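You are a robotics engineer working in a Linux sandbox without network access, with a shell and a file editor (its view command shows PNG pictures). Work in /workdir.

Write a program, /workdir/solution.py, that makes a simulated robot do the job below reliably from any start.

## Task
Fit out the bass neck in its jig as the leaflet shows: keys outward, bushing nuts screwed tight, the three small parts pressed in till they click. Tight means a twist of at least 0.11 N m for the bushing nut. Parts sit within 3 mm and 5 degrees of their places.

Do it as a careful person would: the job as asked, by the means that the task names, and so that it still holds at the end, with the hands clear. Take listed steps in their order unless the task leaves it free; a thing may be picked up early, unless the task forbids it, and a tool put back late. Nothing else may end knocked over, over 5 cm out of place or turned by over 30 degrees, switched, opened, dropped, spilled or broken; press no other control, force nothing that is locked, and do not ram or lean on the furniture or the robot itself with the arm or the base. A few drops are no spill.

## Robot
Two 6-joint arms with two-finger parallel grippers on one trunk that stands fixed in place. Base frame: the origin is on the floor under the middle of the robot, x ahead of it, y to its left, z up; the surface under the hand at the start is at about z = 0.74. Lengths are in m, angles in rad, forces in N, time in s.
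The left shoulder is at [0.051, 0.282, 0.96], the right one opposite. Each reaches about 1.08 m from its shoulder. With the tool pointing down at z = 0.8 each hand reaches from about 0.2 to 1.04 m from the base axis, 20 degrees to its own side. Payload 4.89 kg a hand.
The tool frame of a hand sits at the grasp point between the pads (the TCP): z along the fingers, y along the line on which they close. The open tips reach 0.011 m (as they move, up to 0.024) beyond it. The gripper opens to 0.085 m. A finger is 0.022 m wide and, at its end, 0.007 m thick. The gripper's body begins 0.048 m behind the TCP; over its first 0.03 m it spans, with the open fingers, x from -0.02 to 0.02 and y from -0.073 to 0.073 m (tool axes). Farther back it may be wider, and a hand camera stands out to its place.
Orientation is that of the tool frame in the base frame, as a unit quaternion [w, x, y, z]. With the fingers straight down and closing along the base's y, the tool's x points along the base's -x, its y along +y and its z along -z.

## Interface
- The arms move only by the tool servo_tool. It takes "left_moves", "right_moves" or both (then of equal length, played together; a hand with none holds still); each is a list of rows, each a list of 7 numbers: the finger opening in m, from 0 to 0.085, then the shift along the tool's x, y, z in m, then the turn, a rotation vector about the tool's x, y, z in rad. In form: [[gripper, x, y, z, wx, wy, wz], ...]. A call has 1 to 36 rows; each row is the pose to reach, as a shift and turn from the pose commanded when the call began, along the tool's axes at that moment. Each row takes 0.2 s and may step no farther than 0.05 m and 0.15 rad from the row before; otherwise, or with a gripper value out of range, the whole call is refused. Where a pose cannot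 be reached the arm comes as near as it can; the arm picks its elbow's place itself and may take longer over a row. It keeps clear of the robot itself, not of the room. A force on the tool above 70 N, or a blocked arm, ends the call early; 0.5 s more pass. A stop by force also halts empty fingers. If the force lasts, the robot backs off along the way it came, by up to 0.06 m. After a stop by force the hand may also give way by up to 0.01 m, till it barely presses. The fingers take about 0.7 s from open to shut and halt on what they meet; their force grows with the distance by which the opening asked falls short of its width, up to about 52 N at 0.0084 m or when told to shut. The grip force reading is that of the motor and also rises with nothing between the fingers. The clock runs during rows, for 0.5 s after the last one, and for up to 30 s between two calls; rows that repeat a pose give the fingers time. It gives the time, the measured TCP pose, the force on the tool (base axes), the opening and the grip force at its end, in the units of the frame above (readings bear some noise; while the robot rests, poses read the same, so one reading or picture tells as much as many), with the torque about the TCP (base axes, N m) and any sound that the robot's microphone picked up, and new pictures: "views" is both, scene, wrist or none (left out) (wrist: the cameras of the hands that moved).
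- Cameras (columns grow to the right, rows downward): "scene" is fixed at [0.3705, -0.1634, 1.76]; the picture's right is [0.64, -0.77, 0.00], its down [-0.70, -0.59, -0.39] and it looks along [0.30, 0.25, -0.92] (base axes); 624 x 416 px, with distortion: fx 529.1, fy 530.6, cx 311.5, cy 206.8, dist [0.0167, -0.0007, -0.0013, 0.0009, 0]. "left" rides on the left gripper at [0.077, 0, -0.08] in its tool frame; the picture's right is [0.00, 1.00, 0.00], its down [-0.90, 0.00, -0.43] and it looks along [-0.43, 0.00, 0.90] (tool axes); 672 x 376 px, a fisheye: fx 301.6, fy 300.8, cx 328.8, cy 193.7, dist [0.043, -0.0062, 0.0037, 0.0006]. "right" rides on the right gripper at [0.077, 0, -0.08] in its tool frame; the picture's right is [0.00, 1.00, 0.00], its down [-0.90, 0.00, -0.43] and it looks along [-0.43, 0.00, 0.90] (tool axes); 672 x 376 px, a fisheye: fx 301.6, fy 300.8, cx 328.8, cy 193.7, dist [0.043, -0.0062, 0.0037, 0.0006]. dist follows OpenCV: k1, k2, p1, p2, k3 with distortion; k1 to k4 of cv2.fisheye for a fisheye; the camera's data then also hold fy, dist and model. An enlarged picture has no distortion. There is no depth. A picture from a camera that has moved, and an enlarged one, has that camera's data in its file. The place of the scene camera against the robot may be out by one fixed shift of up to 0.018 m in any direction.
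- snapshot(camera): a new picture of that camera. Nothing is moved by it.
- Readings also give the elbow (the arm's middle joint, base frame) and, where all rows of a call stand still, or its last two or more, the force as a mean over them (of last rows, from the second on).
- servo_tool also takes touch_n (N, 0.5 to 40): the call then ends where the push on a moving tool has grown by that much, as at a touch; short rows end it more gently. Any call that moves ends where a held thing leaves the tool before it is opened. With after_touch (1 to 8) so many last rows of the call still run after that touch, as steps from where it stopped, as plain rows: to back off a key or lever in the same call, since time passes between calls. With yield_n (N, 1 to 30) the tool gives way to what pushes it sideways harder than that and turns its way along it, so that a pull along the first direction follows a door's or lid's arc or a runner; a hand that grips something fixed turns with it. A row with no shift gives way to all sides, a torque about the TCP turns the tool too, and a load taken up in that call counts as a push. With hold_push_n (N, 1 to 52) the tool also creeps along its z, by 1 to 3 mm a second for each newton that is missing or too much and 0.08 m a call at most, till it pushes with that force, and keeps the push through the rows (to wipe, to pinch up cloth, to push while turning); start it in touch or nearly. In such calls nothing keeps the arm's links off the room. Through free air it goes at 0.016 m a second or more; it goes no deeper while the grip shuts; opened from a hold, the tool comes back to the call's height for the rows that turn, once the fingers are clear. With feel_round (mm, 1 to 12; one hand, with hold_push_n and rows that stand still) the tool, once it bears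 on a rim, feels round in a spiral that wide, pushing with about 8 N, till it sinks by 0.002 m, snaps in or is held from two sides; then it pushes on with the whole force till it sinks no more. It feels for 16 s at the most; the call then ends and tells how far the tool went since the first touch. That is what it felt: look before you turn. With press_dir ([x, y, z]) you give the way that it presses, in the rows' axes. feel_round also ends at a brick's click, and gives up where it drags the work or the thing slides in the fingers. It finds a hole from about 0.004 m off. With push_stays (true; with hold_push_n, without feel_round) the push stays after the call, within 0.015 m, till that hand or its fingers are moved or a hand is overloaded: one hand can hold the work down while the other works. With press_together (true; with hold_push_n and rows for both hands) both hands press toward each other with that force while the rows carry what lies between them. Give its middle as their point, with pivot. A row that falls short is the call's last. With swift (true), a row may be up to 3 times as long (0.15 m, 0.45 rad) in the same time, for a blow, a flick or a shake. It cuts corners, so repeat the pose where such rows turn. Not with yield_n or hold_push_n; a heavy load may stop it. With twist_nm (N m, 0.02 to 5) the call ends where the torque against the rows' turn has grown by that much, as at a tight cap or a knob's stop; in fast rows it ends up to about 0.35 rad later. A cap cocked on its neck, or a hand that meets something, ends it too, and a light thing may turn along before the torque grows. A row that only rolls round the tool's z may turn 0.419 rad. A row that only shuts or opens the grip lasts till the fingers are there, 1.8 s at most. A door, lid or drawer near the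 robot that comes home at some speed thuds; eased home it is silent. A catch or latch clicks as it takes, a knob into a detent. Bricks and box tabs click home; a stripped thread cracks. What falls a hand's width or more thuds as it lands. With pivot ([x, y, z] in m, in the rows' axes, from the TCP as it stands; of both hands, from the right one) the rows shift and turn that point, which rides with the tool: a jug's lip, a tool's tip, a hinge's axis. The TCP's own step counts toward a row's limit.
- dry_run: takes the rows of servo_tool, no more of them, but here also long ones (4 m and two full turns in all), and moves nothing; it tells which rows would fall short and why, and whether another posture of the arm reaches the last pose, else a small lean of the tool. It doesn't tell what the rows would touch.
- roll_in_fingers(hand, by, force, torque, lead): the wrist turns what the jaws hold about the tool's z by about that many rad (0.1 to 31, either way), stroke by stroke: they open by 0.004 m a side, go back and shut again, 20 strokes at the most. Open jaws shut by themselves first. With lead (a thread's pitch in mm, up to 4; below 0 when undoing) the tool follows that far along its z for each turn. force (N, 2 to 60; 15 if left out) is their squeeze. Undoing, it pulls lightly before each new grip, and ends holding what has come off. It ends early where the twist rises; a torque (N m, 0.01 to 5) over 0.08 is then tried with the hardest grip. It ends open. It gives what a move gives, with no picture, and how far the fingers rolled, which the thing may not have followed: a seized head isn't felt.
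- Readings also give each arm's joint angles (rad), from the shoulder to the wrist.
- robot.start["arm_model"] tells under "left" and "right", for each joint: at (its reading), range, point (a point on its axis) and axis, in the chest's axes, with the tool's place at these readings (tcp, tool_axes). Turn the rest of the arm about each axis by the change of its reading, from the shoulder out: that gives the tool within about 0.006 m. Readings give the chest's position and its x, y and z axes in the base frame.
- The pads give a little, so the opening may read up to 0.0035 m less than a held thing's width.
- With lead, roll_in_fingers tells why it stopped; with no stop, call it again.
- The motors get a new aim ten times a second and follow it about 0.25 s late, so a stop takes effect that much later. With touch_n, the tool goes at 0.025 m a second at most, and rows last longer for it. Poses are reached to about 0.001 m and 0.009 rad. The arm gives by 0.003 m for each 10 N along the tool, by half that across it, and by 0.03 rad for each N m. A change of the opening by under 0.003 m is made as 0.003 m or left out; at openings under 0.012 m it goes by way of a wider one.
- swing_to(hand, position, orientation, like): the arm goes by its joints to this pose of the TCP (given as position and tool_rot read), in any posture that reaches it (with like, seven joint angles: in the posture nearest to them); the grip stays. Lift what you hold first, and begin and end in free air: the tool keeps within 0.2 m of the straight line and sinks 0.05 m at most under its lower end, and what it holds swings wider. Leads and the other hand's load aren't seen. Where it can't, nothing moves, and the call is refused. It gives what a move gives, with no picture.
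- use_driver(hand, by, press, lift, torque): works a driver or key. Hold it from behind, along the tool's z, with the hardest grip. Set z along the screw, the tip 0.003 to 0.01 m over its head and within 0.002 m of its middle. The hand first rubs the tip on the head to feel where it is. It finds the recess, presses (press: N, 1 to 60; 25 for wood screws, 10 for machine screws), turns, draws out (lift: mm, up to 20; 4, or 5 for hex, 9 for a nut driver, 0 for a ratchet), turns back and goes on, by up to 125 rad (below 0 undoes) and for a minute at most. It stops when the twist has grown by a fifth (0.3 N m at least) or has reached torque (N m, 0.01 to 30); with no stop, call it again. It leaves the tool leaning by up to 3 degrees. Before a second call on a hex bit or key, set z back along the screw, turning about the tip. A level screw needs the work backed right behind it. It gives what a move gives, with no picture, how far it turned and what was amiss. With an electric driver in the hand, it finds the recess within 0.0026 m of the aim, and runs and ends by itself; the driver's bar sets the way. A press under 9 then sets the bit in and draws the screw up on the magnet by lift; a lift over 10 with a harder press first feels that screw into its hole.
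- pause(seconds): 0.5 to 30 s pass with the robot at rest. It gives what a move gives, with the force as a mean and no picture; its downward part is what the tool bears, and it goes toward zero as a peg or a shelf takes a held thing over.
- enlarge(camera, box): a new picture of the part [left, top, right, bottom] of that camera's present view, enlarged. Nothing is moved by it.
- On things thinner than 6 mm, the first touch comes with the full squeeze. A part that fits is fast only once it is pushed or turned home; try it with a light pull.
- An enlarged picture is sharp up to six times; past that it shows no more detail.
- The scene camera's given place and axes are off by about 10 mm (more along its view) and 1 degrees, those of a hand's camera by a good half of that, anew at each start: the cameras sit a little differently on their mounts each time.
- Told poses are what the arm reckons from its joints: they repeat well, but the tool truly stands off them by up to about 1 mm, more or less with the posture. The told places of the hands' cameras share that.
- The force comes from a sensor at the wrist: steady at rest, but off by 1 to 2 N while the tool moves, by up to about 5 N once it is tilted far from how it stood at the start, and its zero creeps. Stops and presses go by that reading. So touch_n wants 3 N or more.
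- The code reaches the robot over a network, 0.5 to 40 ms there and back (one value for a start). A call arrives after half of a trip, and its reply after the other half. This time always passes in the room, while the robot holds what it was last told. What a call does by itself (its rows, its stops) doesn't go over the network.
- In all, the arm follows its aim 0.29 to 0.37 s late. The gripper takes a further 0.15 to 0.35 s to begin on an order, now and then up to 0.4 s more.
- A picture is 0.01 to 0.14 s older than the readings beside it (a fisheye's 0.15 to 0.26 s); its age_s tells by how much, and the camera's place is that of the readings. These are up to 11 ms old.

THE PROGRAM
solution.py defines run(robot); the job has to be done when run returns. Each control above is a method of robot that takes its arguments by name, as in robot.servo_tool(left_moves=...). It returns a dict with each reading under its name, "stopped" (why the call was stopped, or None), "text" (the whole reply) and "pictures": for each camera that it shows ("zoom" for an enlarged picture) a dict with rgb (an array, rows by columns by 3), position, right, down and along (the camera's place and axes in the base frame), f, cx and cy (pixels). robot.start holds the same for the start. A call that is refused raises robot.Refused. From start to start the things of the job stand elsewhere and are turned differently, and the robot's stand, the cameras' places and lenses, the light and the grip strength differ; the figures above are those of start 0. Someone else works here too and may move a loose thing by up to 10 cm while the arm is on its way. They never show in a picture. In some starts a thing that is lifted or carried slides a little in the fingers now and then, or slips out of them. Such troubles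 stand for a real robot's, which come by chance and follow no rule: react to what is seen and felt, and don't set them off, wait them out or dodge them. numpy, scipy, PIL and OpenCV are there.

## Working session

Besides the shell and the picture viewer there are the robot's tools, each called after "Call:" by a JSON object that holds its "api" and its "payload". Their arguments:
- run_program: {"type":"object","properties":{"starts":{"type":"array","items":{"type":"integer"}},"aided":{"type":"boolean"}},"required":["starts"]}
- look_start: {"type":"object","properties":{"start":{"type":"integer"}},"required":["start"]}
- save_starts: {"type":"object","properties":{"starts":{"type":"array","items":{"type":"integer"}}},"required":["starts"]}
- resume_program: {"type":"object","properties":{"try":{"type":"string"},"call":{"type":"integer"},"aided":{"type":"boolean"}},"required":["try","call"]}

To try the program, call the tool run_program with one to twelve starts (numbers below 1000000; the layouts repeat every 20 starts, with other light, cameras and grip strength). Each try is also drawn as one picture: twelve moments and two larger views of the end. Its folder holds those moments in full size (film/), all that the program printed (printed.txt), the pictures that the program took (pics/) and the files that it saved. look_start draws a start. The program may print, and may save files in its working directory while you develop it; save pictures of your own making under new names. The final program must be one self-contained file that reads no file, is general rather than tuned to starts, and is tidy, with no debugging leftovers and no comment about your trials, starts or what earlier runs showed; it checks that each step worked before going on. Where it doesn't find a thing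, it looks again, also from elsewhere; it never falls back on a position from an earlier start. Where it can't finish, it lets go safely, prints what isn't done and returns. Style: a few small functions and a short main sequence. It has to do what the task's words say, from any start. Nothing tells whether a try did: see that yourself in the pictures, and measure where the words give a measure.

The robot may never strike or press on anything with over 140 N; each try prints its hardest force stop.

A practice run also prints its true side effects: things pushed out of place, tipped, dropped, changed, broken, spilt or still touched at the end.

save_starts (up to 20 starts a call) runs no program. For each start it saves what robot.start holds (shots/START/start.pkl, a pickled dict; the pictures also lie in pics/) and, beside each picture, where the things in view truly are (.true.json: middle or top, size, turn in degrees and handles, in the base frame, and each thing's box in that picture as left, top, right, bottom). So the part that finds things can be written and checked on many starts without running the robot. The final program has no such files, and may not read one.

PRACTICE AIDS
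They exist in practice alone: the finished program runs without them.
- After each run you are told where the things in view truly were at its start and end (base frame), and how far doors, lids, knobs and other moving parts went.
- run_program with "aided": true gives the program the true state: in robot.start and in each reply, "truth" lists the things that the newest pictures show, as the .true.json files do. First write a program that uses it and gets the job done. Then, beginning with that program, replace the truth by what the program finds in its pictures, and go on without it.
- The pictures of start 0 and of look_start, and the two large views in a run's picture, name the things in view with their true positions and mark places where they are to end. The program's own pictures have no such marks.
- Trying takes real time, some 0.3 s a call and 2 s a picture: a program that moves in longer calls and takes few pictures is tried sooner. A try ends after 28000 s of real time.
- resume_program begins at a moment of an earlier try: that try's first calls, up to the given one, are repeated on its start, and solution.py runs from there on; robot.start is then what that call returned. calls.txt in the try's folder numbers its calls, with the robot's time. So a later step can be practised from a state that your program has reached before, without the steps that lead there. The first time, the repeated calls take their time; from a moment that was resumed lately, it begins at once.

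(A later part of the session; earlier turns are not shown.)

```bash
cd /workdir && cat src/h_handle.py
```

```text
# ---------------------------------------------------------------- handling

CAMERA_UP, CAMERA_DOWN = np.radians([-62, 43])
UPRIGHT, INVERTED = np.radians([15, 160])


@dataclass
class Load:
    """A held thing, its width and its pose in the tool's frame."""
    thing: Thing
    width: float
    held: np.ndarray


def best(options, trouble):
    """The rest of the option with the greatest merit."""
    options = ranked(option for option in options if option[0] > -np.inf)
    if not options:
        raise Trouble(trouble)
    log("merit", f"{options[0][0]:.2f} of", len(options))  #D
    return options[0][1:]


def look_between(hand, kind, T):
    """A picture of the part of a thing that lies at the fingertips of a tool at T."""
    return hand.look(apply(T, 0.02 * Z), min(0.2, 3 * kind.shape.radius + 0.04))


def pick(bench, hand, thing, grip, width, room=ROOM, low=False):
    """Takes a thing with the tool at the pose grip in its frame; low is a light grip close over the top that it lies on."""
    kind, others = thing.kind, bench.solids(thing.middle, thing)
    hand.opening = width + 2 * room
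    bench.failed_at.append(thing.T @ grip)
    across = (thing.T @ grip)[:3, 1]
    up = (Z - across[2] * across) / (1 - across[2] ** 2)
    bench.go(hand, pose(0.045 * up) @ thing.T @ grip)
    view = look_between(hand, kind, thing.T @ grip)
    found = refine([view], kind.shape, thing.T, LYING, (2, 1.2, 0.7, 0.4), others)
    log("pick", hand.side, kind.name, view.n, f"e {evidence([view], kind.shape, found, others):.2f}", mm(apply(found, kind.shape.middle) - thing.middle), f"yaw {np.degrees(yaw_of(thing.T @ grip @ pose(R=DOWN))):.0f}")  #D
    snap("pick", [view], [(kind.shape, found)])  #D
    if evidence([view], kind.shape, found, others) < 0.35:
        raise Trouble(f"the {kind.name} is not where it was")
    thing.T, T = found, found @ grip
    hand.settle(pose(0.04 * up) @ T, within=1 * MM)
    touched = hand.touch_down(T[2, 3] + 4 * MM, step=5 * MM, up=up)
    if not touched:
        hand.settle(pose(4 * MM * up) @ T, within=0.5 * MM)
        touched = hand.touch_down(T[2, 3] - 3 * MM * low, up=up)
    log("  down", touched, mm(hand.T[:3, 3] - T[:3, 3]))  #D
    if touched and hand.T[2, 3] > T[2, 3] + 2 * MM:
        raise Trouble(f"the fingers land on something at the {kind.name}")
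    if touched:
        hand.rise(tip_reach(width) - tip_reach(hand.opening) + 0.4 * MM)
    hand.grip(width - 5 * MM if low else 0)
    held = inv(grip)
    held[[0, 2], 3] = (inv(hand.T) @ thing.T)[[0, 2], 3]
    hand.load = Load(thing, max(hand.width, width), held)
    log("  grip", mm(hand.width), "of", mm(width), hand.read("grip_force"), hand.read("contact_force"), mm(hand.T[:3, 3] - T[:3, 3]))  #D
    bench.drop(thing)
    if not (hand.holds and hand.rise(0.03) and hand.holds):
        raise Trouble(f"the {kind.name} is not in the hand")
    bench.failed_at.pop()


def carry(bench, hand, goal):
    """Brings the load to a pose. Where the neck has to be turned round, that is done in front of the jig."""
    goal = goal @ inv(hand.load.held)
    if hand.load.thing.kind is NECK and gap(hand.T, goal)[1] > 0.5:
        place = [bench.one(JIG).T[0, 3] - 0.07, goal[1, 3], max(goal[2, 3], CRUISE)]
        for T in (hand.T, goal):
            bench.go(hand, pose(place, T[:3, :3]))
    bench.go(hand, goal)
    if not hand.holds:
        raise Trouble(f"the {hand.load.thing.kind.name} has slipped out")


def release(hand, room=ROOM):
    hand.grip(hand.load.width + 2 * room)
    hand.load = None
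    hand.rise(0.04)


def resting_places(bench, hand, pitch):
    """Poses of the tool, at a pitch, in which its load is down on a free part of the bench, with their merits."""
    load, jig = hand.load, bench.one(JIG).T[:3, 3]
    places = np.array([[max(0.34, jig[0] - x), jig[1] - y, TABLE + 0.01]
                       for x in (0.14, 0.19, 0.24) for y in np.arange(-0.15, 0.46, 0.05)])
    room = np.min([thing.distance(places) for thing in bench.things], axis=0).clip(0, 0.08)
    worth = 30 * room - norm(places - hand.T[:3, 3], axis=1)
    tips = level(rect(-0.011, 0.011, 0, 0), tip_reach(load.width))
    points = np.r_[apply(load.held, load.thing.kind.shape.points), tips]
    for k, yaw in product(np.argsort(-worth)[:8], np.radians(ROUND)):
        T = tool_pose((0, 0, 0), yaw, pitch)
        T[:3, 3] = [*(places[k] - apply(T @ load.held, load.thing.kind.shape.middle))[:2], TABLE - apply(T, points)[:, 2].min()]
        laid = Thing(load.thing.kind, T @ load.held)
        handy = tilt_of(laid.T) < 0.5 or any(h.reaches(hold[1]) for h in bench.hands for hold in turning_holds(laid))
        yield worth[k] + 2 * handy + bench.ease(hand, raised(T, 2 * MM), load.width + 4 * ROOM), T


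def neck_places(bench, hand):
    """The same for the neck. Where it has lain aslant, something may be hidden."""
    load, jig = hand.load, bench.one(JIG).T
    side = UPTURNED if load.held[2, 2] > 0 else np.eye(4)
    cloud = np.concatenate([thing.cloud[::3] for thing in bench.things + [load.thing] * (not load.thing.on_table)])
    for x, y, turn, yaw in product(np.arange(0, 0.5, 0.05), np.arange(-0.24, 0.2, 0.03), (0, 180), range(-30, 31, 15)):
        bed = jig @ pose([x, y, 0], rot(np.radians(turn + yaw) * Z))
        room = norm((abs(apply(inv(bed), cloud)[:, :2]) - [0.255, 0.04]).clip(0), axis=1).min()
        ends = apply(bed, level(rect(-0.255, 0.255, -0.03, 0.03), 0))
        if room > 0 and ends[:, 0].min() > 0.32:
            T = bed @ side @ pose(-NECK.shape.middle * X) @ inv(load.held)
            outside = max(0, bench.beyond(ends).max())
            yield 60 * min(room, 0.03) - 30 * outside - 0.1 * gap(T, hand.T)[1] + bench.ease(hand, T, OPEN), T


def set_down(bench, hand, pitch=0.0):
    """Lays the load down on a free place."""
    load = hand.load
    places = neck_places(bench, hand) if load.thing.kind is NECK else resting_places(bench, hand, pitch)
    load.thing.T = best(places, "there is no free place on the bench")[0] @ load.held
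    carry(bench, hand, raised(load.thing.T, 0.025))
    hand.touch_down(hand.T[2, 3] - 0.018, step=5 * MM) or hand.touch_down(hand.T[2, 3] - 0.012)
    log("set down", pp(load.thing.T), mm(hand.T[:3, 3] - (load.thing.T @ inv(load.held))[:3, 3]), f"yaw {np.degrees(yaw_of(hand.T @ pose(R=DOWN))):.0f} pitch {np.degrees(pitch):.0f}")  #D
    snap("down", [look_between(hand, load.thing.kind, hand.T)], [(load.thing.kind.shape, hand.T @ load.held)])  #D
    load.thing.T = raised(load.thing.T, max(0, (hand.T @ load.held)[2, 3] - load.thing.T[2, 3]))
    release(hand, 2 * ROOM)
    bench.add(load.thing)


def turning_holds(thing):
    """Ways to take a part that does not stand by a leaning hand, and to turn it toward upright."""
    tilt, up = tilt_of(thing.T), thing.T[:3, 2]
    (along, width, depth), lean = np.multiply(thing.kind.pivot[:3], MM), np.radians(thing.kind.pivot[3])
    point = apply(thing.T, along * Z)
    height = point[2] - max(thing.points[:, 2].min(), TABLE) - 0.5 * MM
    aside = max(-6 * MM, 11 * MM - (height - depth * np.cos(lean)) / np.sin(lean))
    inverted = tilt > INVERTED
    tops = np.arctan2(*thing.T[1::-1, 0]) + np.radians([*thing.kind.turns, 180]) if inverted else [np.arctan2(up[1], up[0])]
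    for top, side in product(tops, (1, -1)):
        T = tool_pose(point, top + np.pi * (side > 0), side * lean) @ pose([-side * aside, 0, depth - tip_reach(width)])
        pitch = np.clip(side * (lean - tilt), CAMERA_UP, CAMERA_DOWN)
        left = tilt - abs(pitch - side * lean)
        if (thing.kind.is_round or abs(T[:3, 1] @ thing.T[:3, 1]) > 0.98) and left < 0.45 or inverted:
            yield 4 - left, T, width, pitch


def pinches(thing):
    """Ways to take a part from straight above, also with the fingers off its middle, and to leave it as it lies."""
    tilt = tilt_of(thing.T)
    ahead = thing.T[:3, 2 if UPRIGHT < tilt < INVERTED else 0]
    any_way = thing.kind.is_round and not UPRIGHT < tilt < INVERTED
    usual = thing.T[2, 3] + thing.kind.hold[1] * MM if tilt < UPRIGHT else thing.middle[2] - 2 * MM
    heights = {usual, np.clip(thing.points[:, 2].max() - 4 * MM, usual, usual + 4 * MM)}
    for yaw, aside, tips in product(range(0, 360, 15 if any_way else 90), (0, -7 * MM, 7 * MM), heights):
        T = tool_pose([*thing.core[:2], tips], np.arctan2(ahead[1], ahead[0]) + np.radians(yaw))
        x, y, z = apply(inv(T), thing.cloud).T
        across = y[(abs(x - aside) < 11 * MM) & (z < 0)]
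        width = np.ptp(across)
        yield -30 * abs(aside) - 40 * (tips - usual), T @ pose([aside, across.min() + width / 2, -tip_reach(width)]), width, 0


def hold_options(bench, thing):
    """Ways to take a part and lay it down again: their merit, the hand, its pose, the width, the room and the last pitch."""
    holds = [*pinches(thing), *(turning_holds(thing) if tilt_of(thing.T) > UPRIGHT else ())]
    return [(worth + bench.ease(hand, T, width + 2 * room), hand, T, width, room, pitch)
            for hand, room, (worth, T, width, pitch) in product(bench.hands, (ROOM, 2.5 * MM), holds)]


def shift(bench, thing):
    """Brings a part to a free place, and nearer to upright if it can."""
    hand, T, width, room, pitch = best(hold_options(bench, thing), f"the {thing.kind.name} is out of the fingers' reach")
    pick(bench, hand, thing, inv(thing.T) @ T, width, room, low=pitch != 0)
    set_down(bench, hand, pitch)


def handovers(bench, neck):
    """Ways to pass the upturned neck on: their merit, the hands, their grips, and its poses face down, on edge and face up."""
    def rated(hand, grips, *poses):
        return [(worth + sum(bench.ease(hand, T @ grip, opening) for T in poses), grip) for worth, grip in grips]

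    opening, place = NECK.hold[0] * MM + 2 * ROOM, [bench.one(JIG).T[0, 3] - 0.08, -0.05, TABLE + 0.2]
    from_behind = [(worth, UPTURNED @ raised(grip, -3 * MM)) for worth, grip in NECK.grips()]
    for (giver, taker), yaw, roll in product((bench.hands, bench.hands[::-1]), (35, 145, 215, 325), (1, -1)):
        poses = [pose(place, rot(np.radians(yaw) * Z) @ rot(roll * angle * X)) @ pose(-NECK.shape.middle)
                 for angle in (np.pi, np.pi / 2, 0)]
        gives = rated(giver, from_behind, neck.T, *poses[:2])
        takes = rated(taker, NECK.grips(), *poses[1:])
        for (a, give), (b, take) in product(gives, takes):
            if abs(give[0, 3] - take[0, 3]) > 0.035:
                yield a + b, giver, taker, give, take, poses


def turn_over(bench, neck):
    """Passes a neck that lies on its face from one hand to the other, which lays it down face up."""
    giver, taker, give, take, (down, on_edge, up) = best(handovers(bench, neck), "the neck cannot be turned over")
    pick(bench, giver, neck, give, NECK.hold[0] * MM)
    carry(bench, giver, down)
    taker.opening, passed = OPEN, False
    if giver.move(on_edge @ give) and taker.move(*(on_edge @ raised(take, back) for back in (0.15, 0.05)), rest=2):
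        taker.grip(0 if taker.move(on_edge @ take, step=5 * MM, touch_n=6) else OPEN)
        passed = taker.holds
    log("handover", passed, giver.side, mm(taker.width), mm(giver.width), taker.read("contact_force"), mm(taker.T[:3, 3] - (on_edge @ take)[:3, 3]))  #D
    if passed:
        taker.load, giver.load = Load(neck, giver.load.width, inv(take)), None
    free, holder = (giver, taker) if passed else (taker, giver)
    free.grip(OPEN)
    free.move(free.T @ pose(-0.15 * Z))
    bench.park(free)
    holder.move(up @ take if passed else down @ give)
    set_down(bench, holder)


def let_go(bench):
    """Frees the hands after trouble, and lifts them. A neck that has fallen may have scattered the loose parts."""
    for hand in bench.hands:
        if hand.load:
            hand.grip(hand.opening)
        if hand.load and not hand.holds:
            for thing in bench.loose(PARTS) if hand.load.thing.kind is NECK else ():
                bench.drop(thing)
            bench.lost_at, width, hand.load = hand.T[:3, 3], hand.load.width, None
            hand.grip(width + 2 * ROOM)
        hand.rise(max(0.001, CRUISE - hand.T[2, 3]))
        if hand.load:
            set_down(bench, hand, np.arcsin(-hand.T[2, 0]))


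def withdraw(bench):
    """Takes the hands away; what one of them still holds is lowered till it rests, and let go."""
    for hand in bench.hands:
        if hand.load:
            hand.touch_down(TABLE, step=5 * MM)
            release(hand)
        bench.park(hand)
```

```bash
cd /workdir && cat src/i_fit.py
```

```text
# ---------------------------------------------------------------- fitting

TIGHT = 0.16
MISSES = [size * MM * np.array([*signs, 0]) for size in (0, 0.45, 1) for signs in ((1, 1), (-1, -1), (1, -1), (-1, 1))][2:]


def look_again(bench, thing):
    """The thing as it lies now, or None if it has gone."""
    bench.drop(thing)
    if thing.kind is not NECK:
        return examine(bench, [thing.kind], thing.core)
    views = sum((look_at(bench, apply(thing.T, [x, 0, 0.02]), 0.25, 0.22, [0]) for x in (0.02, 0.2, 0.38)), [])
    others = bench.solids(thing.middle, within=0.3)
    T = refine(views, NECK.shape, thing.T, AFLOAT, (4, 3, 2, 1, 0.6, 0.4), others)
    log("neck", f"{evidence(views, NECK.shape, T, others):.2f}", pp(T), [v.n for v in views])  #D
    if evidence(views, NECK.shape, T, others) < 0.5:
        return None
    bench.add(Thing(NECK, T))
    return bench.one(NECK)


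def fitting_options(bench, thing, seat):
    """Ways to take an upright thing to a seat: their merit, the hand, the grip, and the turn about the seat's axis."""
    opening = thing.kind.hold[0] * MM + 2 * ROOM
    turns = [pose(R=rot(turn * Z)) for turn in np.radians(thing.kind.turns)]
    for hand, (worth, grip) in product(bench.hands, thing.kind.grips()):
        worth += bench.ease(hand, thing.T @ grip, opening)
        for turn in turns if worth > -np.inf else ():
            yield worth + bench.ease(hand, raised(seat @ turn @ grip, 4 * MM), opening), hand, grip, turn


def fetch(bench, step):
    """Takes a loose thing of the step's kind in the hold for fitting; gives the hand and the seat in the base's frame."""
    kind, seat = step.kind, bench.one(step.base).T @ step.seat
    for _ in range(7):
        if kind is not NECK and not bench.loose([kind]):
            uncover(bench)
        search(bench, [kind])
        if not bench.loose([kind]):
            raise Trouble(f"no loose {kind.name} is found")
        thing = look_again(bench, min(bench.loose([kind]), key=lambda thing: norm(thing.middle - seat[:3, 3])))
        if thing and kind is NECK and tilt_of(thing.T) > np.pi / 2:
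            thing = turn_over(bench, thing)
        if not thing:
            continue
        options = list(fitting_options(bench, thing, seat)) if kind is NECK or tilt_of(thing.T) < UPRIGHT else []
        ease = max((option[0] for option in options), default=-np.inf)
        if kind is NECK or ease > -0.8 or ease > ranked(hold_options(bench, thing))[0][0] - 0.4:
            hand, grip, turn = best(options, "the neck is out of the fingers' reach")
            pick(bench, hand, thing, grip, kind.hold[0] * MM)
            if abs(hand.width - kind.hold[0] * MM) > 3 * MM:
                raise Trouble(f"the {kind.name} sits askew in the fingers")
            return hand, step.seat @ turn
        shift(bench, thing)
    raise Trouble(f"the {kind.name} does not come to stand")


def uncover(bench):
    """Moves the neck to a free place, if it is loose and lies on something."""
    if any(not neck.on_table for neck in bench.loose([NECK])):
        set_down(bench, fetch(bench, LAY_NECK)[0])


def base_in_view(bench, view, base, near, held=()):
    """The pose of the base as one picture shows it round a point."""
    slack = np.array([2 * MM, 2 * MM, 0.01 * MM, 1e-4, 1e-4, 0.005])
    others = [*bench.solids(near, base), *held]
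    return refine([view], base.kind.shape, base.T, slack, (1.5, 1, 0.6, 0.4), others, frame=pose(near))


def sight(bench, hand, base, seat):
    """Measures the load, which may have slid, and the base in one picture; gives the tool's pose that seats the load."""
    kind, tool = hand.load.thing.kind, hand.T
    view, pads, T = look_between(hand, kind, tool), tool @ pose(0.016 * Z), tool @ hand.load.held
    depth, twist = (2 if kind is NECK else 0.01) * MM, 1e-4 if kind is STRING_NUT else 0.05
    slack = np.array([3 * MM, 0.5 * MM, depth, 0.01, 0.015, twist])
    tipped = [pads @ pose(R=rot(pitch * Y)) @ inv(pads) @ T for pitch in np.arange(-0.4, 0.41, 0.05)]
    slid = scan([view], kind.shape, tipped, np.arange(-0.012, 0.012, 0.5 * MM)[:, None] * tool[:3, 0])[:3]
    fits = [refine([view], kind.shape, U, slack, (1, 0.7, 0.4, 0.3), frame=pads) for _, U in [(0, T), *slid]]
    sure, T = ranked((evidence([view], kind.shape, U, reach=0.3) - 0.05 * (U is not fits[0]), U) for U in fits)[0]
    log("sight", view.n, np.round([evidence([view], kind.shape, U, reach=0.3) for U in fits], 2), mm((inv(tool) @ T)[:3, 3] - hand.load.held[:3, 3]), mm(rotvec(inv(tool) @ T @ inv(hand.load.held))), end="")  #D
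    if sure < 0.3 or not hand.holds:
        raise Trouble(f"the {kind.name} is not seen in the hand")
    hand.load.held = inv(tool) @ T
    found = base_in_view(bench, view, base, tool[:3, 3], [(kind.shape, T)])
    log("base", mm(apply(found @ inv(base.T), tool[:3, 3]) - tool[:3, 3]), f"{evidence([view], base.kind.shape, found, [(kind.shape, T)]):.2f}")  #D
    snap("sight", [view], [(kind.shape, T), (base.kind.shape, found)])  #D
    return found @ seat @ inv(hand.load.held)


def feel_rim(bench, hand, base, seat):
    """Sets the load on the rim beside its seat, and learns from that how far it stands out of the fingers."""
    aside, rim, _ = np.multiply(hand.load.thing.kind.entry, MM)
    beside = pose(base.T[:3, :3] @ [aside, aside, 0]) @ raised(sight(bench, hand, base, seat), rim)
    hand.settle(raised(beside, 0.014), within=0.6 * MM)
    if not (hand.touch_down(beside[2, 3] + 3 * MM, step=4 * MM) or hand.touch_down(beside[2, 3] - 4 * MM)):
        raise Trouble(f"the {hand.load.thing.kind.name} does not meet the rim")
    log("rim", mm(hand.T[:3, 3] - beside[:3, 3]), hand.read("contact_force"))  #D
    hand.load.held = inv(hand.T) @ raised(hand.T @ hand.load.held, beside[2, 3] - hand.T[2, 3])


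def insert(bench, step):
    """Fetches a part, puts it into its seat and lets go of it."""
    hand, seat = fetch(bench, step)
    base, thing = bench.one(step.base), hand.load.thing
    _, rim, sink = np.multiply(step.kind.entry, MM)
    hand.heard = ""
    carry(bench, hand, raised(base.T @ seat, rim + 0.02))
    feel_rim(bench, hand, base, seat)
    for miss in MISSES:
        hand.rise(8 * MM)
        goal = sight(bench, hand, base, seat) @ pose(miss)
        hand.settle(raised(goal, rim + 2 * MM))
        hand.touch_down(goal[2, 3] - 2 * MM)
        if hand.T[2, 3] < goal[2, 3] + rim - 0.6 * MM:
            hand.push(8)
        log("in", mm(hand.T[:3, 3] - goal[:3, 3]), hand.read("contact_force"))  #D
        if hand.T[2, 3] < goal[2, 3] + rim - sink and hand.holds or "snap" in hand.heard:
            thing.T, thing.step, thing.hand, thing.grip = base.T @ seat, step, hand, inv(hand.load.held)
            release(hand)
            bench.add(thing)
            return thing
    raise Trouble(f"the {step.kind.name} does not go in")


def inspect(bench, thing):
    """Looks at a part that has been put in; gives its seat as its hand reckons it, and how high it stands over that."""
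    hand, base, shape = thing.hand, bench.one(thing.step.base), thing.kind.shape
    hand.opening = thing.kind.hold[0] * MM + 2 * ROOM
    bench.go(hand, raised(thing.T @ thing.grip, 0.04))
    view, others = look_between(hand, thing.kind, thing.T @ thing.grip), bench.solids(thing.middle, thing)
    seat = base_in_view(bench, view, base, thing.middle) @ inv(base.T) @ thing.T
    turned = [seat @ pose(R=rot(turn * Z)) for turn in (np.arange(0, 1, 0.1) if thing.kind is NUT else [0])]
    T = scan([view], shape, turned, np.arange(-2, 9, 0.5)[:, None] * MM * Z, others)[0][1]
    T = refine([view], shape, T, np.array([0.4 * MM, 0.4 * MM, 3 * MM, 0.03, 0.03, 0.1]), (1, 0.6, 0.4), others)
    log("inspect", view.n, pp(inv(seat) @ T), f"{evidence([view], shape, T, others):.2f}")  #D
    snap("inspect", [view], [(shape, T)])  #D
    if evidence([view], shape, T, others) < 0.4:
        bench.drop(thing)
        raise Trouble(f"the {thing.kind.name} is not in its seat")
    return seat, T[2, 3] - seat[2, 3]


def set_head(bench, step):
    head = bench.used_for(step) or insert(bench, step)
    if inspect(bench, head)[1] > 3.5 * MM:
        bench.drop(head)
        raise Trouble("the machine head is not down in its pocket")
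    head.done = True


def screw_nut(bench, step):
    nut = bench.used_for(step) or insert(bench, step)
    seat, height = inspect(bench, nut)
    hand, goal = nut.hand, seat @ nut.grip
    hand.settle(raised(goal, 0.036))
    hand.touch_down(goal[2, 3] + max(height, 2 * MM), step=4 * MM)
    for _ in range(6):
        hand.settle(pose([*goal[:2, 3], min(hand.T[2, 3], goal[2, 3] + max(height, 2 * MM))], hand.T[:3, :3]))
        tight, height = hand.roll(31, lead=1.0, torque=TIGHT), 3 * MM
        if tight:
            break
    hand.rise(0.04)
    if inspect(bench, nut)[1] > 3.5 * MM or not tight:
        raise Trouble("the bushing nut has not come down tight")
    nut.done = True


def press(part, seat, height):
    """Presses with shut fingers, harder and harder, till the part clicks."""
    hand, top = part.hand, apply(seat, part.kind.shape.points[:, 2].max() * Z)
    home = pose(top + tip_reach(0) * Z, (seat @ part.grip)[:3, :3])
    hand.grip(0)
    hand.settle(raised(home, max(height, 0) + 6 * MM))
    hand.touch_down(home[2, 3] - 2 * MM)
    for force in (20, 35, 52, 52):
        if "snap" not in hand.heard:
            hand.push(force)
            log("push", force, mm(hand.T[:3, 3] - home[:3, 3]), hand.read("contact_force"))  #D
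    hand.rise(0.03)


def press_in(bench, step):
    part = bench.used_for(step) or insert(bench, step)
    if "snap" not in part.hand.heard:
        press(part, *inspect(bench, part))
    if inspect(bench, part)[1] > 3 * MM or "snap" not in part.hand.heard:
        raise Trouble(f"the {step.kind.name} has not clicked home")
    part.done = True


def heads_stand(bench):
    """Tells whether the machine heads are all seen in their pockets, and forgets those that are not."""
    views = look_round(bench, apply(bench.one(JIG).T, 0.04 * Z), 0.22)
    for head in bench.all(HEAD):
        others = bench.solids(head.middle, head)
        T = refine(views, HEAD.shape, head.T, RESTING, (1.5, 1, 0.6), others)
        log("head", f"{evidence(views, HEAD.shape, T, others):.2f}", pp(inv(head.T) @ T), [v.n for v in views])  #D
        if evidence(views, HEAD.shape, T, others) < 0.47 or gap(T, head.T)[0] > 3 * MM:
            bench.drop(head)
    return not missing(bench, [HEAD])


def clear_way(bench, neck):
    """Shifts the loose parts that the neck, once it is laid, would rest on or keep the fingers from."""
    for _ in range(8):
        near = [thing for thing in bench.loose(PARTS) if neck.distance([thing.middle]) < 0.06]
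        bench.things.append(neck)
        blocked = [t for t in near if neck.distance(t.points).min() < 4 * MM or ranked(hold_options(bench, t))[0][0] < -0.6]
        bench.things.remove(neck)
        if not blocked:
            return True
        thing = look_again(bench, blocked[0])
        if thing and not bench.one(NECK).on_table and ranked(hold_options(bench, thing))[0][0] < -0.6:
            return False
        if thing:
            shift(bench, thing)
        search(bench, PARTS)
    return False


def lower_neck(bench, hand, step):
    """Brings the holes of the neck down over the posts."""
    jig = bench.one(JIG)
    carry(bench, hand, raised(jig.T @ step.seat, 0.085))
    for miss in MISSES[:3]:
        hand.move(raised(sight(bench, hand, jig, step.seat), 0.05), step=0.02, rest=2)
        log("  load", hand.read("contact_force"), hand.read("wrist_torque"))  #D
        goal = sight(bench, hand, jig, step.seat) @ pose(2 * miss)
        hand.settle(raised(goal, 0.045))
        hand.touch_down(goal[2, 3] - 3 * MM, step=4 * MM, force=6)
        log("neck in", mm(hand.T[:3, 3] - goal[:3, 3]), hand.read("contact_force"), hand.read("wrist_torque"))  #D
        if hand.T[2, 3] < goal[2, 3] + 2.8 * MM:
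            return release(hand)
        hand.rise(goal[2, 3] + 0.075 - hand.T[2, 3])
    raise Trouble("the neck does not go over the posts")


def lay_neck(bench, step):
    seat = bench.one(JIG).T @ step.seat
    search(bench, (NECK, *PARTS))
    if missing(bench, [NECK]):
        raise Trouble("the neck is not found")
    if not (heads_stand(bench) and clear_way(bench, Thing(NECK, seat))) or missing(bench, PARTS):
        uncover(bench)
        raise Trouble("the jig is not ready for the neck")
    lower_neck(bench, fetch(bench, step)[0], step)
    bench.add(Thing(NECK, seat))
    neck = look_again(bench, bench.one(NECK))
    if not neck or gap(neck.T, seat)[0] > 2.5 * MM or gap(neck.T, seat)[1] > 0.02 or not heads_stand(bench):
        raise Trouble("the neck does not lie in its place")
    neck.T, neck.step, neck.done = levelled(neck.T, seat[2, 3]), step, True


# ---------------------------------------------------------------- the leaflet

TRIES = 10


@dataclass(eq=False)
class Step:
    """Something to do with a thing of a kind, whose seat is a pose in the frame of the base."""
    do: object
    kind: Kind
    base: Kind
    seat: np.ndarray


def seat_at(x, y, z, yaw=0):
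    return pose(np.array([x, y, z]) * MM, rot(np.radians(yaw) * Z))


LAY_NECK = Step(lay_neck, NECK, JIG, seat_at(0, 0, 32))
LEAFLET = [
    *(Step(set_head, HEAD, JIG, seat_at(x, y, 18, 180 * (y < 0))) for x, y in POSTS),
    LAY_NECK,
    *(Step(screw_nut, NUT, NECK, seat_at(x, y, 9.7)) for x, y in POSTS),
    Step(press_in, STRING_NUT, NECK, seat_at(108.5, 0, 18.2)),
    Step(press_in, COVER, NECK, seat_at(81, 0, 10.2)),
    Step(press_in, RETAINER, NECK, seat_at(52, 0, 7)),
]


def to_do(bench):
    return [step for step in LEAFLET if not any(thing.step is step and thing.done for thing in bench.things)]


def work(bench):
    """Takes the first step that is not done; after trouble, frees the hands and takes it again."""
    taken = []
    while to_do(bench) and taken.count(to_do(bench)[0]) < TRIES:
        step = to_do(bench)[0]
        taken.append(step)
        log("\n-- step", LEAFLET.index(step), step.kind.name)  #D
        if not attempt(bench, step.do, step) and not any(attempt(bench, let_go) for _ in range(3)):
            break
        checkpoint(bench)  #D


def run(robot):
    bench = Bench(robot)
    if attempt(bench, take_stock) or attempt(bench, take_stock):
        work(bench)
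    attempt(bench, withdraw)
    left = [step.kind.name for step in to_do(bench)]
    print("Not done: " + ", ".join(left) if left else "The neck is fitted out.")
```

```bash
cd /workdir && cat src/d_hand.py src/g_survey.py
```

```text
# ---------------------------------------------------------------- hands

OPEN = 0.085
CRUISE = TABLE + 0.14


def aim(target, distance, yaw, lean):
    """The tool pose whose camera sees the target clear of the fingers, along yaw, leaning from the vertical."""
    sight = rot(yaw * Z) @ rot(-lean * Y) @ -Z
    R = tool_pose((0, 0, 0), yaw, lean - 0.22)[:3, :3]
    return pose(target - distance * sight - R @ CAMERA[:3, 3], R)


class Hand:
    """One arm with its gripper and camera. Its poses are in the frame that both hands share."""

    def __init__(self, robot, side):
        self.robot, self.side, self.reply = robot, side, robot.start
        model, turning = robot.start["arm_model"][side], [0, 1, 3, 4, 5, 6]
        chest = pose(robot.start["chest position"], np.array(robot.start["chest axes"]).T)
        self.joints = apply(chest, np.array(model["point"])[turning])
        self.axes = np.array(model["axis"])[turning] @ chest[:3, :3].T
        self.rest_angles = np.array(model["at"])[turning]
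        self.rest = chest @ pose(model["tcp"], np.array(model["tool_axes"]).T)
        self.sign = np.sign(self.joints[0, 1])
        self.world, self.mount = np.eye(4), np.zeros(6)
        self.offsets = [robot.start["pictures"][side]["position"] - apply(self.reading, CAMERA[:3, 3])]
        self.opening, self.commanded, self.load, self.heard = OPEN, self.told, None, ""

    def read(self, name):
        return np.array(self.reply[f"{self.side}_{name}"])

    @property
    def reading(self):
        return pose(self.read("position"), Rotation.from_quat(self.read("tool_rot")[[1, 2, 3, 0]]).as_matrix())

    @property
    def told(self):
        """The reading, less the offset by which it stands off the camera's told place."""
        return pose(np.mean(self.offsets, 0)) @ self.reading

    @property
    def T(self):
        return self.world @ self.told

    @property
    def width(self):
        return float(self.read("grip_width"))

    @property
    def holds(self):
        return self.width > self.opening + 2.5 * MM

    def outward(self, T):
        """The level way from the shoulder to the wrist, with the tool at T."""
        return (T[:3, 3] - 0.26 * T[:3, 2] - self.joints[0]) * [1, 1, 0]

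    def heading(self, T):
        """The direction in which the arm stands out to reach T."""
        out = self.outward(T)
        return np.arctan2(out[1], out[0]) + self.sign * np.arcsin(min(1, 0.133 / norm(out)))

    def coordinates(self, T):
        """Position, lean and yaw of T, the yaw counted as the last joint would turn."""
        lean = swing(-Z, T[:3, 2])
        yaw, heading = yaw_of(rot(-lean) @ T[:3, :3] @ DOWN), self.heading(T)
        return np.r_[T[:3, 3], lean, heading + wrap(yaw - heading)]

    def chain(self, angles):
        T, points, axes = np.eye(4), [], []
        for point, axis, R in zip(self.joints, self.axes, rot(self.axes * (angles - self.rest_angles)[:, None])):
            points.append(apply(T, point))
            axes.append(T[:3, :3] @ axis)
            T = T @ pose(point - R @ point, R)
        return T @ self.rest, np.array(points), np.array(axes)

    def reaches(self, T):
        """Tells whether the arm is at ease at T, with its wrist well away from the other arm."""
        heading = self.heading(T)
        q = np.array([-self.sign * heading, 0.4, 1.6, 2.0, 1.57, self.sign * (self.coordinates(T)[6] - heading)])
        for _ in range(20):
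            F, points, axes = self.chain(q)
            error = np.r_[T[:3, 3] - F[:3, 3], rotvec(T @ inv(F))]
            if abs(error).max() < 1e-3:
                apart = norm(points[3:, :2] - points[0, :2] * [1, -1], axis=1).min() > 0.38
                return apart and q[1] > -0.5 and 0.35 < q[2] < 2.78 and 0.4 < q[4] < 2.74 and abs(q[5]) < 2.9
            J = np.c_[np.cross(axes, F[:3, 3] - points), axes].T
            step = J.T @ np.linalg.solve(J @ J.T + 1e-4 * np.eye(6), error)
            q += step / max(1, 2 * abs(step).max())
        return False

    def play(self, path, **options):
        """Runs through the told poses of path; tells whether nothing stopped the hand."""
        while path:
            steps, last = [], self.commanded
            while path and len(steps) < 20:
                shares, change = max(np.divide(gap(last, path[0]), (0.047, 0.145))), inv(last) @ path[0]
                if shares > 1:
                    last = last @ pose(change[:3, 3] / np.ceil(shares), rot(rotvec(change) / np.ceil(shares)))
                else:
                    last, path = path[0], path[1:]
                steps.append(inv(self.commanded) @ last)
            rows = [[float(v) for v in (self.opening, *T[:3, 3], *rotvec(T))] for T in steps]
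            self.reply = self.robot.servo_tool(**{f"{self.side}_moves": rows}, views="none", **options)
            self.heard += str(self.reply.get("heard", ""))
            if self.reply.get("heard") or self.reply["stopped"] and "as much as was asked" not in str(self.reply["stopped"]): log("  [", str(self.reply["stopped"])[:150], "| heard", self.reply.get("heard", ""), "]")  #D
            self.commanded = self.commanded @ steps[-1]
            distance, angle = gap(self.commanded, self.told)
            if self.reply["stopped"] or distance > 3 * MM or angle > 0.03:
                self.commanded = self.told
            if self.load and "left the tool" in str(self.reply["stopped"]):
                raise Trouble(f"the {self.load.thing.kind.name} has slipped out")
            if self.reply["stopped"]:
                return False
        return True

    def path(self, *goals, step=0.035):
        """Told poses that ease from one goal to the next, with the wrist kept off the shoulder."""
        poses, ends = [], [self.commanded, *(inv(self.world) @ goal for goal in goals)]
        for A, B in zip(ends, ends[1:]):
            a, b = self.coordinates(A), self.coordinates(B)
            turn = norm((b - a)[3:6]) + abs(b - a)[6]
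            count = int(np.ceil(1.5 * max(norm((b - a)[:3]) / step, turn / 0.14, 0.1)))
            t = np.arange(1, count + 1)[:, None] / count
            least = min(0.3, norm(self.outward(A)), norm(self.outward(B)))
            for c in a + (b - a) * t * t * (3 - 2 * t):
                T = pose(c[:3], rot(c[3:6]) @ rot(c[6] * Z) @ DOWN)
                poses.append(pose(self.outward(T) * max(0, least / norm(self.outward(T)) - 1)) @ T)
        return poses

    def move(self, *goals, step=0.035, rest=0, **options):
        path = self.path(*goals, step=step)
        return self.play(path + path[-1:] * rest, **options)

    def travel(self, goal, rest=2):
        """Goes to the goal above everything that lies on the bench."""
        here = self.world @ self.commanded
        if gap(here, goal)[0] < 0.03 and gap(here, goal)[1] < 0.2:
            return self.move(goal, rest=rest)
        way = [raised(T, max(0, CRUISE - T[2, 3])) for T in (here, goal)]
        return self.move(*way, goal, rest=rest)

    def skim(self, goal, lift_at):
        """Goes to the goal over one flat hump, no higher than lift_at asks for each pose on the straight way."""
        line = [self.commanded, *self.path(goal)]
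        heights = maximum_filter([T[2, 3] + max(0, lift_at(self.world @ T)) for T in line], 3)
        heights = np.minimum(np.maximum.accumulate(heights), np.maximum.accumulate(heights[::-1])[::-1])
        order = np.arange(len(line))
        heights = (heights - 0.015 * abs(order - order[:, None])).max(1)
        way = [raised(T, height - T[2, 3]) for T, height in zip(line, heights)]
        return self.move(self.world @ way[0]) and self.play(way[1:]) and self.move(goal, rest=2)

    def settle(self, goal, within=0.3 * MM):
        """Goes to the goal; the joints stick and slip, so it takes a few nudges to stand right over it."""
        self.move(goal, step=0.01, rest=2)
        for _ in range(8):
            miss = (goal[:3, 3] - self.T[:3, 3]) * [1, 1, 0]
            if norm(miss) < within:
                break
            self.play([pose(0.6 * miss) @ self.commanded] * 2)

    def rise(self, by, step=0.01, up=Z, **options):
        """Moves up or down from where the hand is aimed; tells whether nothing stopped it."""
        count = int(np.ceil(abs(by) / step + 1e-9))
        return self.play([pose(up * by * (k + 1) / count) @ self.commanded for k in range(count)], **options)

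    def touch_down(self, height, step=1.5 * MM, force=4, up=Z):
        """Goes down to a height; tells whether the hand met something on the way."""
        return not self.rise(height - self.T[2, 3], step, up, touch_n=force)

    def push(self, force):
        self.play([self.commanded] * 6, hold_push_n=force)
        self.commanded = self.told

    def roll(self, by, **options):
        """Turns what the fingers hold; tells whether it has come tight."""
        self.reply = self.robot.roll_in_fingers(hand=self.side, by=by, **options)
        self.opening, self.commanded = self.width, self.told
        log("rolled", self.reply.get("fingers rolled"), self.reply["stopped"], self.reply.get("heard", ""))  #D
        return "rose to the torque" in str(self.reply["stopped"])

    def grip(self, opening):
        self.opening = float(np.clip(opening, 0, OPEN))
        self.play([self.commanded] * 4)

    def look(self, target, span):
        """An enlarged picture that takes in about span metres round the target."""
        lens = self.robot.start["pictures"][self.side]
        sight = apply(inv(self.T @ pose(self.mount[:3]) @ CAMERA), target)
        off = np.arctan2(norm(sight[:2]), sight[2])
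        bent = off * (1 + lens["dist"] @ off ** np.array([2, 4, 6, 8]))
        middle = [lens["cx"], lens["cy"]] + lens["f"] * bent * sight[:2] / (norm(sight[:2]) + 1e-9)
        size = np.array(lens["rgb"].shape[1::-1])
        half = np.clip(lens["f"] * np.arctan(span / 2 / norm(sight)), size[0] / 12, size[0] / 3) * np.array([1, 0.5])
        middle = np.clip(middle, half, size - half)
        box = [int(v) for v in (*(middle - half), *(middle + half))]
        picture = self.robot.enlarge(camera=self.side, box=box)["pictures"]["zoom"]
        self.offsets.append(picture["position"] - apply(self.reading, CAMERA[:3, 3]))
        return View(picture, self.told[:3, :3], self)


# ---------------------------------------------------------------- finding

LIKELY, SURE = 0.85, 1.0
PATIENCE = 9


def find_jig(bench, hand):
    """Finds the jig, and measures by it the camera's mount and the arm's offset."""
    for place in ((0.62, 0.1), (0.55, -0.15), (0.55, 0.3)):
        target = np.r_[place, TABLE]
        bench.go(hand, aim(target, 0.42, 0, 0.2))
        sure, guess = find_big([hand.look(target, 0.55)], JIG.shape, target + 0.024 * Z, (0.25, 0.3), AFLOAT)
        if sure > 0.7:
            break
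    else:
        raise Trouble("the jig is not found")
    plate = apply(guess, 0.024 * Z)
    yaw = hand.heading(tool_pose(plate))
    stands = [tool_pose(plate + 0.2 * Z, yaw + a) for a in (2.35, 0.8, -0.8, -2.35)]
    stands += [tool_pose(plate + 0.06 * Z, yaw + a) for a in (-2.35, -0.8, 0.8, 2.35)]
    stands += [tool_pose(plate + 0.13 * Z + side * Y, yaw) for side in (-0.09, 0.09)]
    stands += [aim(plate, 0.24, yaw + a, 0.8) for a in (-0.7, 0.7)]
    views = [hand.look(plate, 0.25) for T in stands if hand.reaches(T) and hand.move(T, rest=2)]
    hand.mount, T = calibrate(views, JIG.shape, guess)
    if not bench.things:
        bench.add(Thing(JIG, levelled(T)))
    hand.world = pose(bench.one(JIG).T[:3, 3] - T[:3, 3])


def look_at(bench, target, span, distance, yaws):
    """A picture of a place, from the steepest stand that is safe, or no picture."""
    for (farther, lean), hand, yaw in product(((1, 0.3), (1.2, 0.55), (1.5, 0.8)), bench.nearest_first(target), yaws):
        T = aim(target, distance * farther, yaw, lean)
        if bench.exposure(T, hand.opening) < 0 and hand.reaches(T) and attempt(bench, Bench.go, hand, T):
            return [hand.look(target, span)]
    return []


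def look_round(bench, target, span):
    """Pictures of a place from its left and from its right."""
    return sum((look_at(bench, target, span, 0.2, side * np.array([0.9, 0.5, 1.4])) for side in (1, -1)), [])


def survey(bench, middle, half, yaw):
    """Pictures that cover the bench within half of the middle."""
    views = []
    along, across = (np.linspace(0.1 - reach, reach - 0.1, int(np.ceil(reach / 0.07)) - 1) for reach in half)
    for k, y in enumerate(across):
        for x in along[::(-1) ** k]:
            views += look_at(bench, middle + [x, y, 0], 0.33, 0.3, [yaw])
    return views


def spots(bench, views, middle, half):
    """Places where the views show a small cluster of edges that no known big thing explains, the likeliest first,
    and for each how much of it is left without the long straight lines of the furniture."""
    grid, _, busy = plan(views, middle, half)
    busy = busy[::2, ::2]
    unknown = np.ones(busy.shape, np.uint8)
    for thing in bench.things:
        if thing.kind not in PARTS:
            points = apply(thing.T, thing.kind.shape.samples[:, :3])
            for u, v in np.round((points - grid[0, 0])[:, :2] / CELL).astype(int):
                cv2.circle(unknown, (int(u), int(v)), 1, 0, -1)
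    lines = np.maximum(*(grey_opening(maximum_filter(busy, 3), size) for size in ((1, 35), (35, 1))))
    lump, apart = (gaussian_filter(edges * unknown, 2.8) - gaussian_filter(edges * unknown, 9)
                   for edges in (busy, (busy - lines).clip(0)))
    peaks = (lump == maximum_filter(lump, 7)) & (lump > 0.08)
    order = np.argsort(-(lump + apart)[peaks])[:80]
    return zip(grid[peaks][order], apart[peaks][order])


def room_round(points, others):
    """The least gap between the points and the others."""
    return min((shape.distance(apply(inv(T), points)).min() for shape, T in others), default=1)


def clear_of(others, shape, found, count):
    """The first few of the scored poses in which the shape lies inside none of the others."""
    return list(islice((fit for fit in found if room_round(apply(fit[1], shape.points), others) > -4 * MM), count))


def judge(views, kind, T, others):
    """The merit of a part at T, and that part. It is high where the views bear the part out better than right
    beside it, and nil where the part is known already, would lie inside something or lean on nothing."""
    shape, thing = kind.shape, Thing(kind, T)
    known = any(other is shape and norm(Thing(kind, place).core - thing.core) < 7 * MM for other, place in others)
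    nearest = room_round(thing.cloud, others)
    stable = any(abs(np.degrees(tilt_of(T)) - lie[0]) < 8 for lie in kind.lies)
    if known or nearest < -3 * MM or nearest > 3 * MM and not stable:
        return 0, thing
    along = np.cross(np.cross(Z, T[:3, 1]), Z)
    sides = [side / norm(side) for side in (along, -along, np.cross(along, Z), np.cross(Z, along))]
    beside = max(evidence(views, shape, pose(side * (np.ptp(thing.points @ side) + 2 * MM)) @ T, others) for side in sides)
    score = scan(views[:2], shape, [T], np.zeros((1, 3)), others)[0][0]
    return score + evidence(views, shape, T, others) - 0.5 * beside, thing


def clutter(views, thing, others):
    """How many edges there are round a thing; it is high among the drawings of a leaflet."""
    shape, foot = thing.kind.shape, np.r_[thing.middle[:2], thing.points[:, 2].min()]
    return plan(views, foot, [shape.radius + 0.02] * 2, [*others, (shape, thing.T)])[2].mean()


def resting_fits(views, kind, found, others):
    """The judged parts that the best of the scored poses lead to, either way round."""
    for score, T in clear_of(others, kind.shape, found, 2):
        for U in (T, turned(T, apply(T, kind.shape.middle), np.pi * Z)) if score > 0.15 else ():
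            yield judge(views, kind, refine(views, kind.shape, U, RESTING, (2, 1.4, 1, 0.7, 0.4), others), others)


def leaning_fits(views, kind, T, others):
    """The same for a part that lies about as at T, but tipped up by something under it."""
    shape, floor, ticks = kind.shape, apply(T, kind.shape.points)[:, 2].min(), np.arange(-0.6, 0.61, 0.15)
    poses = [turned(T, apply(T, shape.middle), turn) for turn in product(ticks, ticks, (-0.1, 0, 0.1))]
    poses = [raised(U, floor - apply(U, shape.points)[:, 2].min()) for U in poses]
    for _, U in clear_of(others, shape, scan(views[:2], shape, poses, square(8 * MM, 1 * MM)), 1):
        turn = min(0.15, 2.5 * MM / shape.radius)
        U = climb(views[:2], shape, U, (2 * MM, turn, turn, turn), (2, 1, 1, 0.5))[1]
        merit, thing = judge(views, kind, refine(views, shape, U, ASLANT, (1, 0.7, 0.4), others), others)
        yield merit - 0.12, thing


def identify(bench, views, kinds, near, leaning=False):
    """The merit of the part that best explains what the views show near a point, and that part.
    With leaning, it may also rest otherwise than it would on a level top."""
    others, levels = bench.solids(near, within=0.07), bench.levels(near)
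    views = [view for view in views if view.free(near + level(ring(0.015, corners=4), 0)).all()]
    views = sorted(views, key=lambda view: norm(view.project(near) - view.centre))[:4]
    fits, rough = [(0, None)], {kind: [] for kind in kinds}
    for rank, kind in product(range(5), kinds):
        if views and rank < len(kind.lies) and fits[0][0] < SURE:
            poses = [pose([*near[:2], height]) @ T for height in levels for T in kind.rests(*kind.lies[rank])]
            found = scan(views[:2], kind.shape, poses, square(0.019, 1.5 * MM))
            fits, rough[kind] = ranked([*fits, *resting_fits(views, kind, found, others)]), ranked(rough[kind] + found[:2])
    for rank, kind in product(range(3), kinds):
        if views and leaning and fits[0][0] < SURE - 0.12:
            fits = ranked([*fits, *leaning_fits(views, kind, rough[kind][rank][1], others)])
    merit, thing = fits[0]
    return merit and merit - 1.5 * max(0, clutter(views, thing, others) - 0.22), thing


def examine(bench, kinds, near):
    """Looks closely at a place; notes and gives the part that lies there, if there is one."""
    views = look_round(bench, near, 0.12)
    merit, thing = identify(bench, views, kinds, near, leaning=True)
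    log("examine", f"{merit:.2f}", thing and (thing.kind.name, pp(thing.T)), [v.n for v in views])  #D
    if not thing or merit < thing.kind.proof + 0.25 * (len(views) < 2):
        return None
    if tilt_of(thing.T) < 0.07:
        thing.T = turned(thing.T, thing.middle, swing(thing.T[:3, 2], Z))
    bench.add(thing)
    return thing


def missing(bench, kinds):
    return [kind for kind in kinds if len(bench.all(kind)) < kind.count]


def find_neck_and_board(bench, views, kinds, middle, half):
    for kind in missing(bench, kinds):
        terms, others = (views, kind.shape, middle + 0.005 * Z, half), bench.solids(middle, within=1)
        sure, T = find_big(*terms, others=others)
        log("big", kind.name, f"{sure:.2f}", pp(T))  #D
        if kind is NECK and sure < 0.7:
            sure, T = ranked([(sure, T), find_aslant(*terms, others)])[0]
        if sure > 0.55:
            bench.add(Thing(kind, T))


def find_parts(bench, views, kinds, middle, half):
    """Examines the spots that look much like a missing part, and then those that most look like anything."""
    def worth_a_look(near):
        parts = [thing for thing in bench.things if thing.kind in PARTS]
        return missing(bench, kinds) and all(t.distance([[*near[:2], t.middle[2]]]) > 6 * MM for t in parts)

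    def look_closer(near, guess):
        examine(bench, sorted(missing(bench, kinds), key=lambda kind: kind is not guess), near)

    doubts = []
    for near, apart in spots(bench, views, middle, half):
        merit, guess = identify(bench, views, missing(bench, kinds), near) if worth_a_look(near) else (0, None)
        if merit > 0.55: log("spot", f"{merit:.2f} {apart:.2f}", guess.kind.name, pp(guess.T))  #D
        if merit > LIKELY:
            look_closer(guess.core, guess.kind)
        elif merit > 0:
            doubts.append((merit + 2 * min(apart, 0.25), near, guess.kind))
    for _, near, guess in ranked(doubts)[:3 + len(views) // 3]:
        if worth_a_look(near):
            look_closer(near, guess)


def comb(bench, kinds, middle, half, yaw):
    """Notes the missing things that lie within half of the middle."""
    views = survey(bench, middle, half, yaw)
    log("survey", len(views), [v.n for v in views[:1]])  #D
    if views:
        find_neck_and_board(bench, views, [kind for kind in kinds if kind not in PARTS], middle, half + 0.06)
        find_parts(bench, views, [kind for kind in kinds if kind in PARTS], middle, half + 0.03)


def search(bench, kinds):
    """Looks for what is missing: round the place of the last loss, then all over the bench, from ever new sides."""
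    middle = bench.one(JIG).T[:3, 3] + [-0.03, -0.14, 0.01]
    if missing(bench, kinds) and bench.lost_at is not None and NECK not in missing(bench, kinds):
        comb(bench, kinds, np.r_[bench.lost_at[:2], middle[2]], np.array([0.15, 0.15]), 0)
    for _ in range(3):
        if missing(bench, kinds) and bench.vain_searches < PATIENCE:
            comb(bench, kinds, middle, np.array([0.3, 0.5]), 0.7 * np.sin(2.1 * bench.vain_searches))
            bench.vain_searches += bool(missing(bench, kinds))


def take_stock(bench):
    for hand in bench.hands[::-1]:
        find_jig(bench, hand)
    search(bench, (NECK, BOARD, *PARTS))
```

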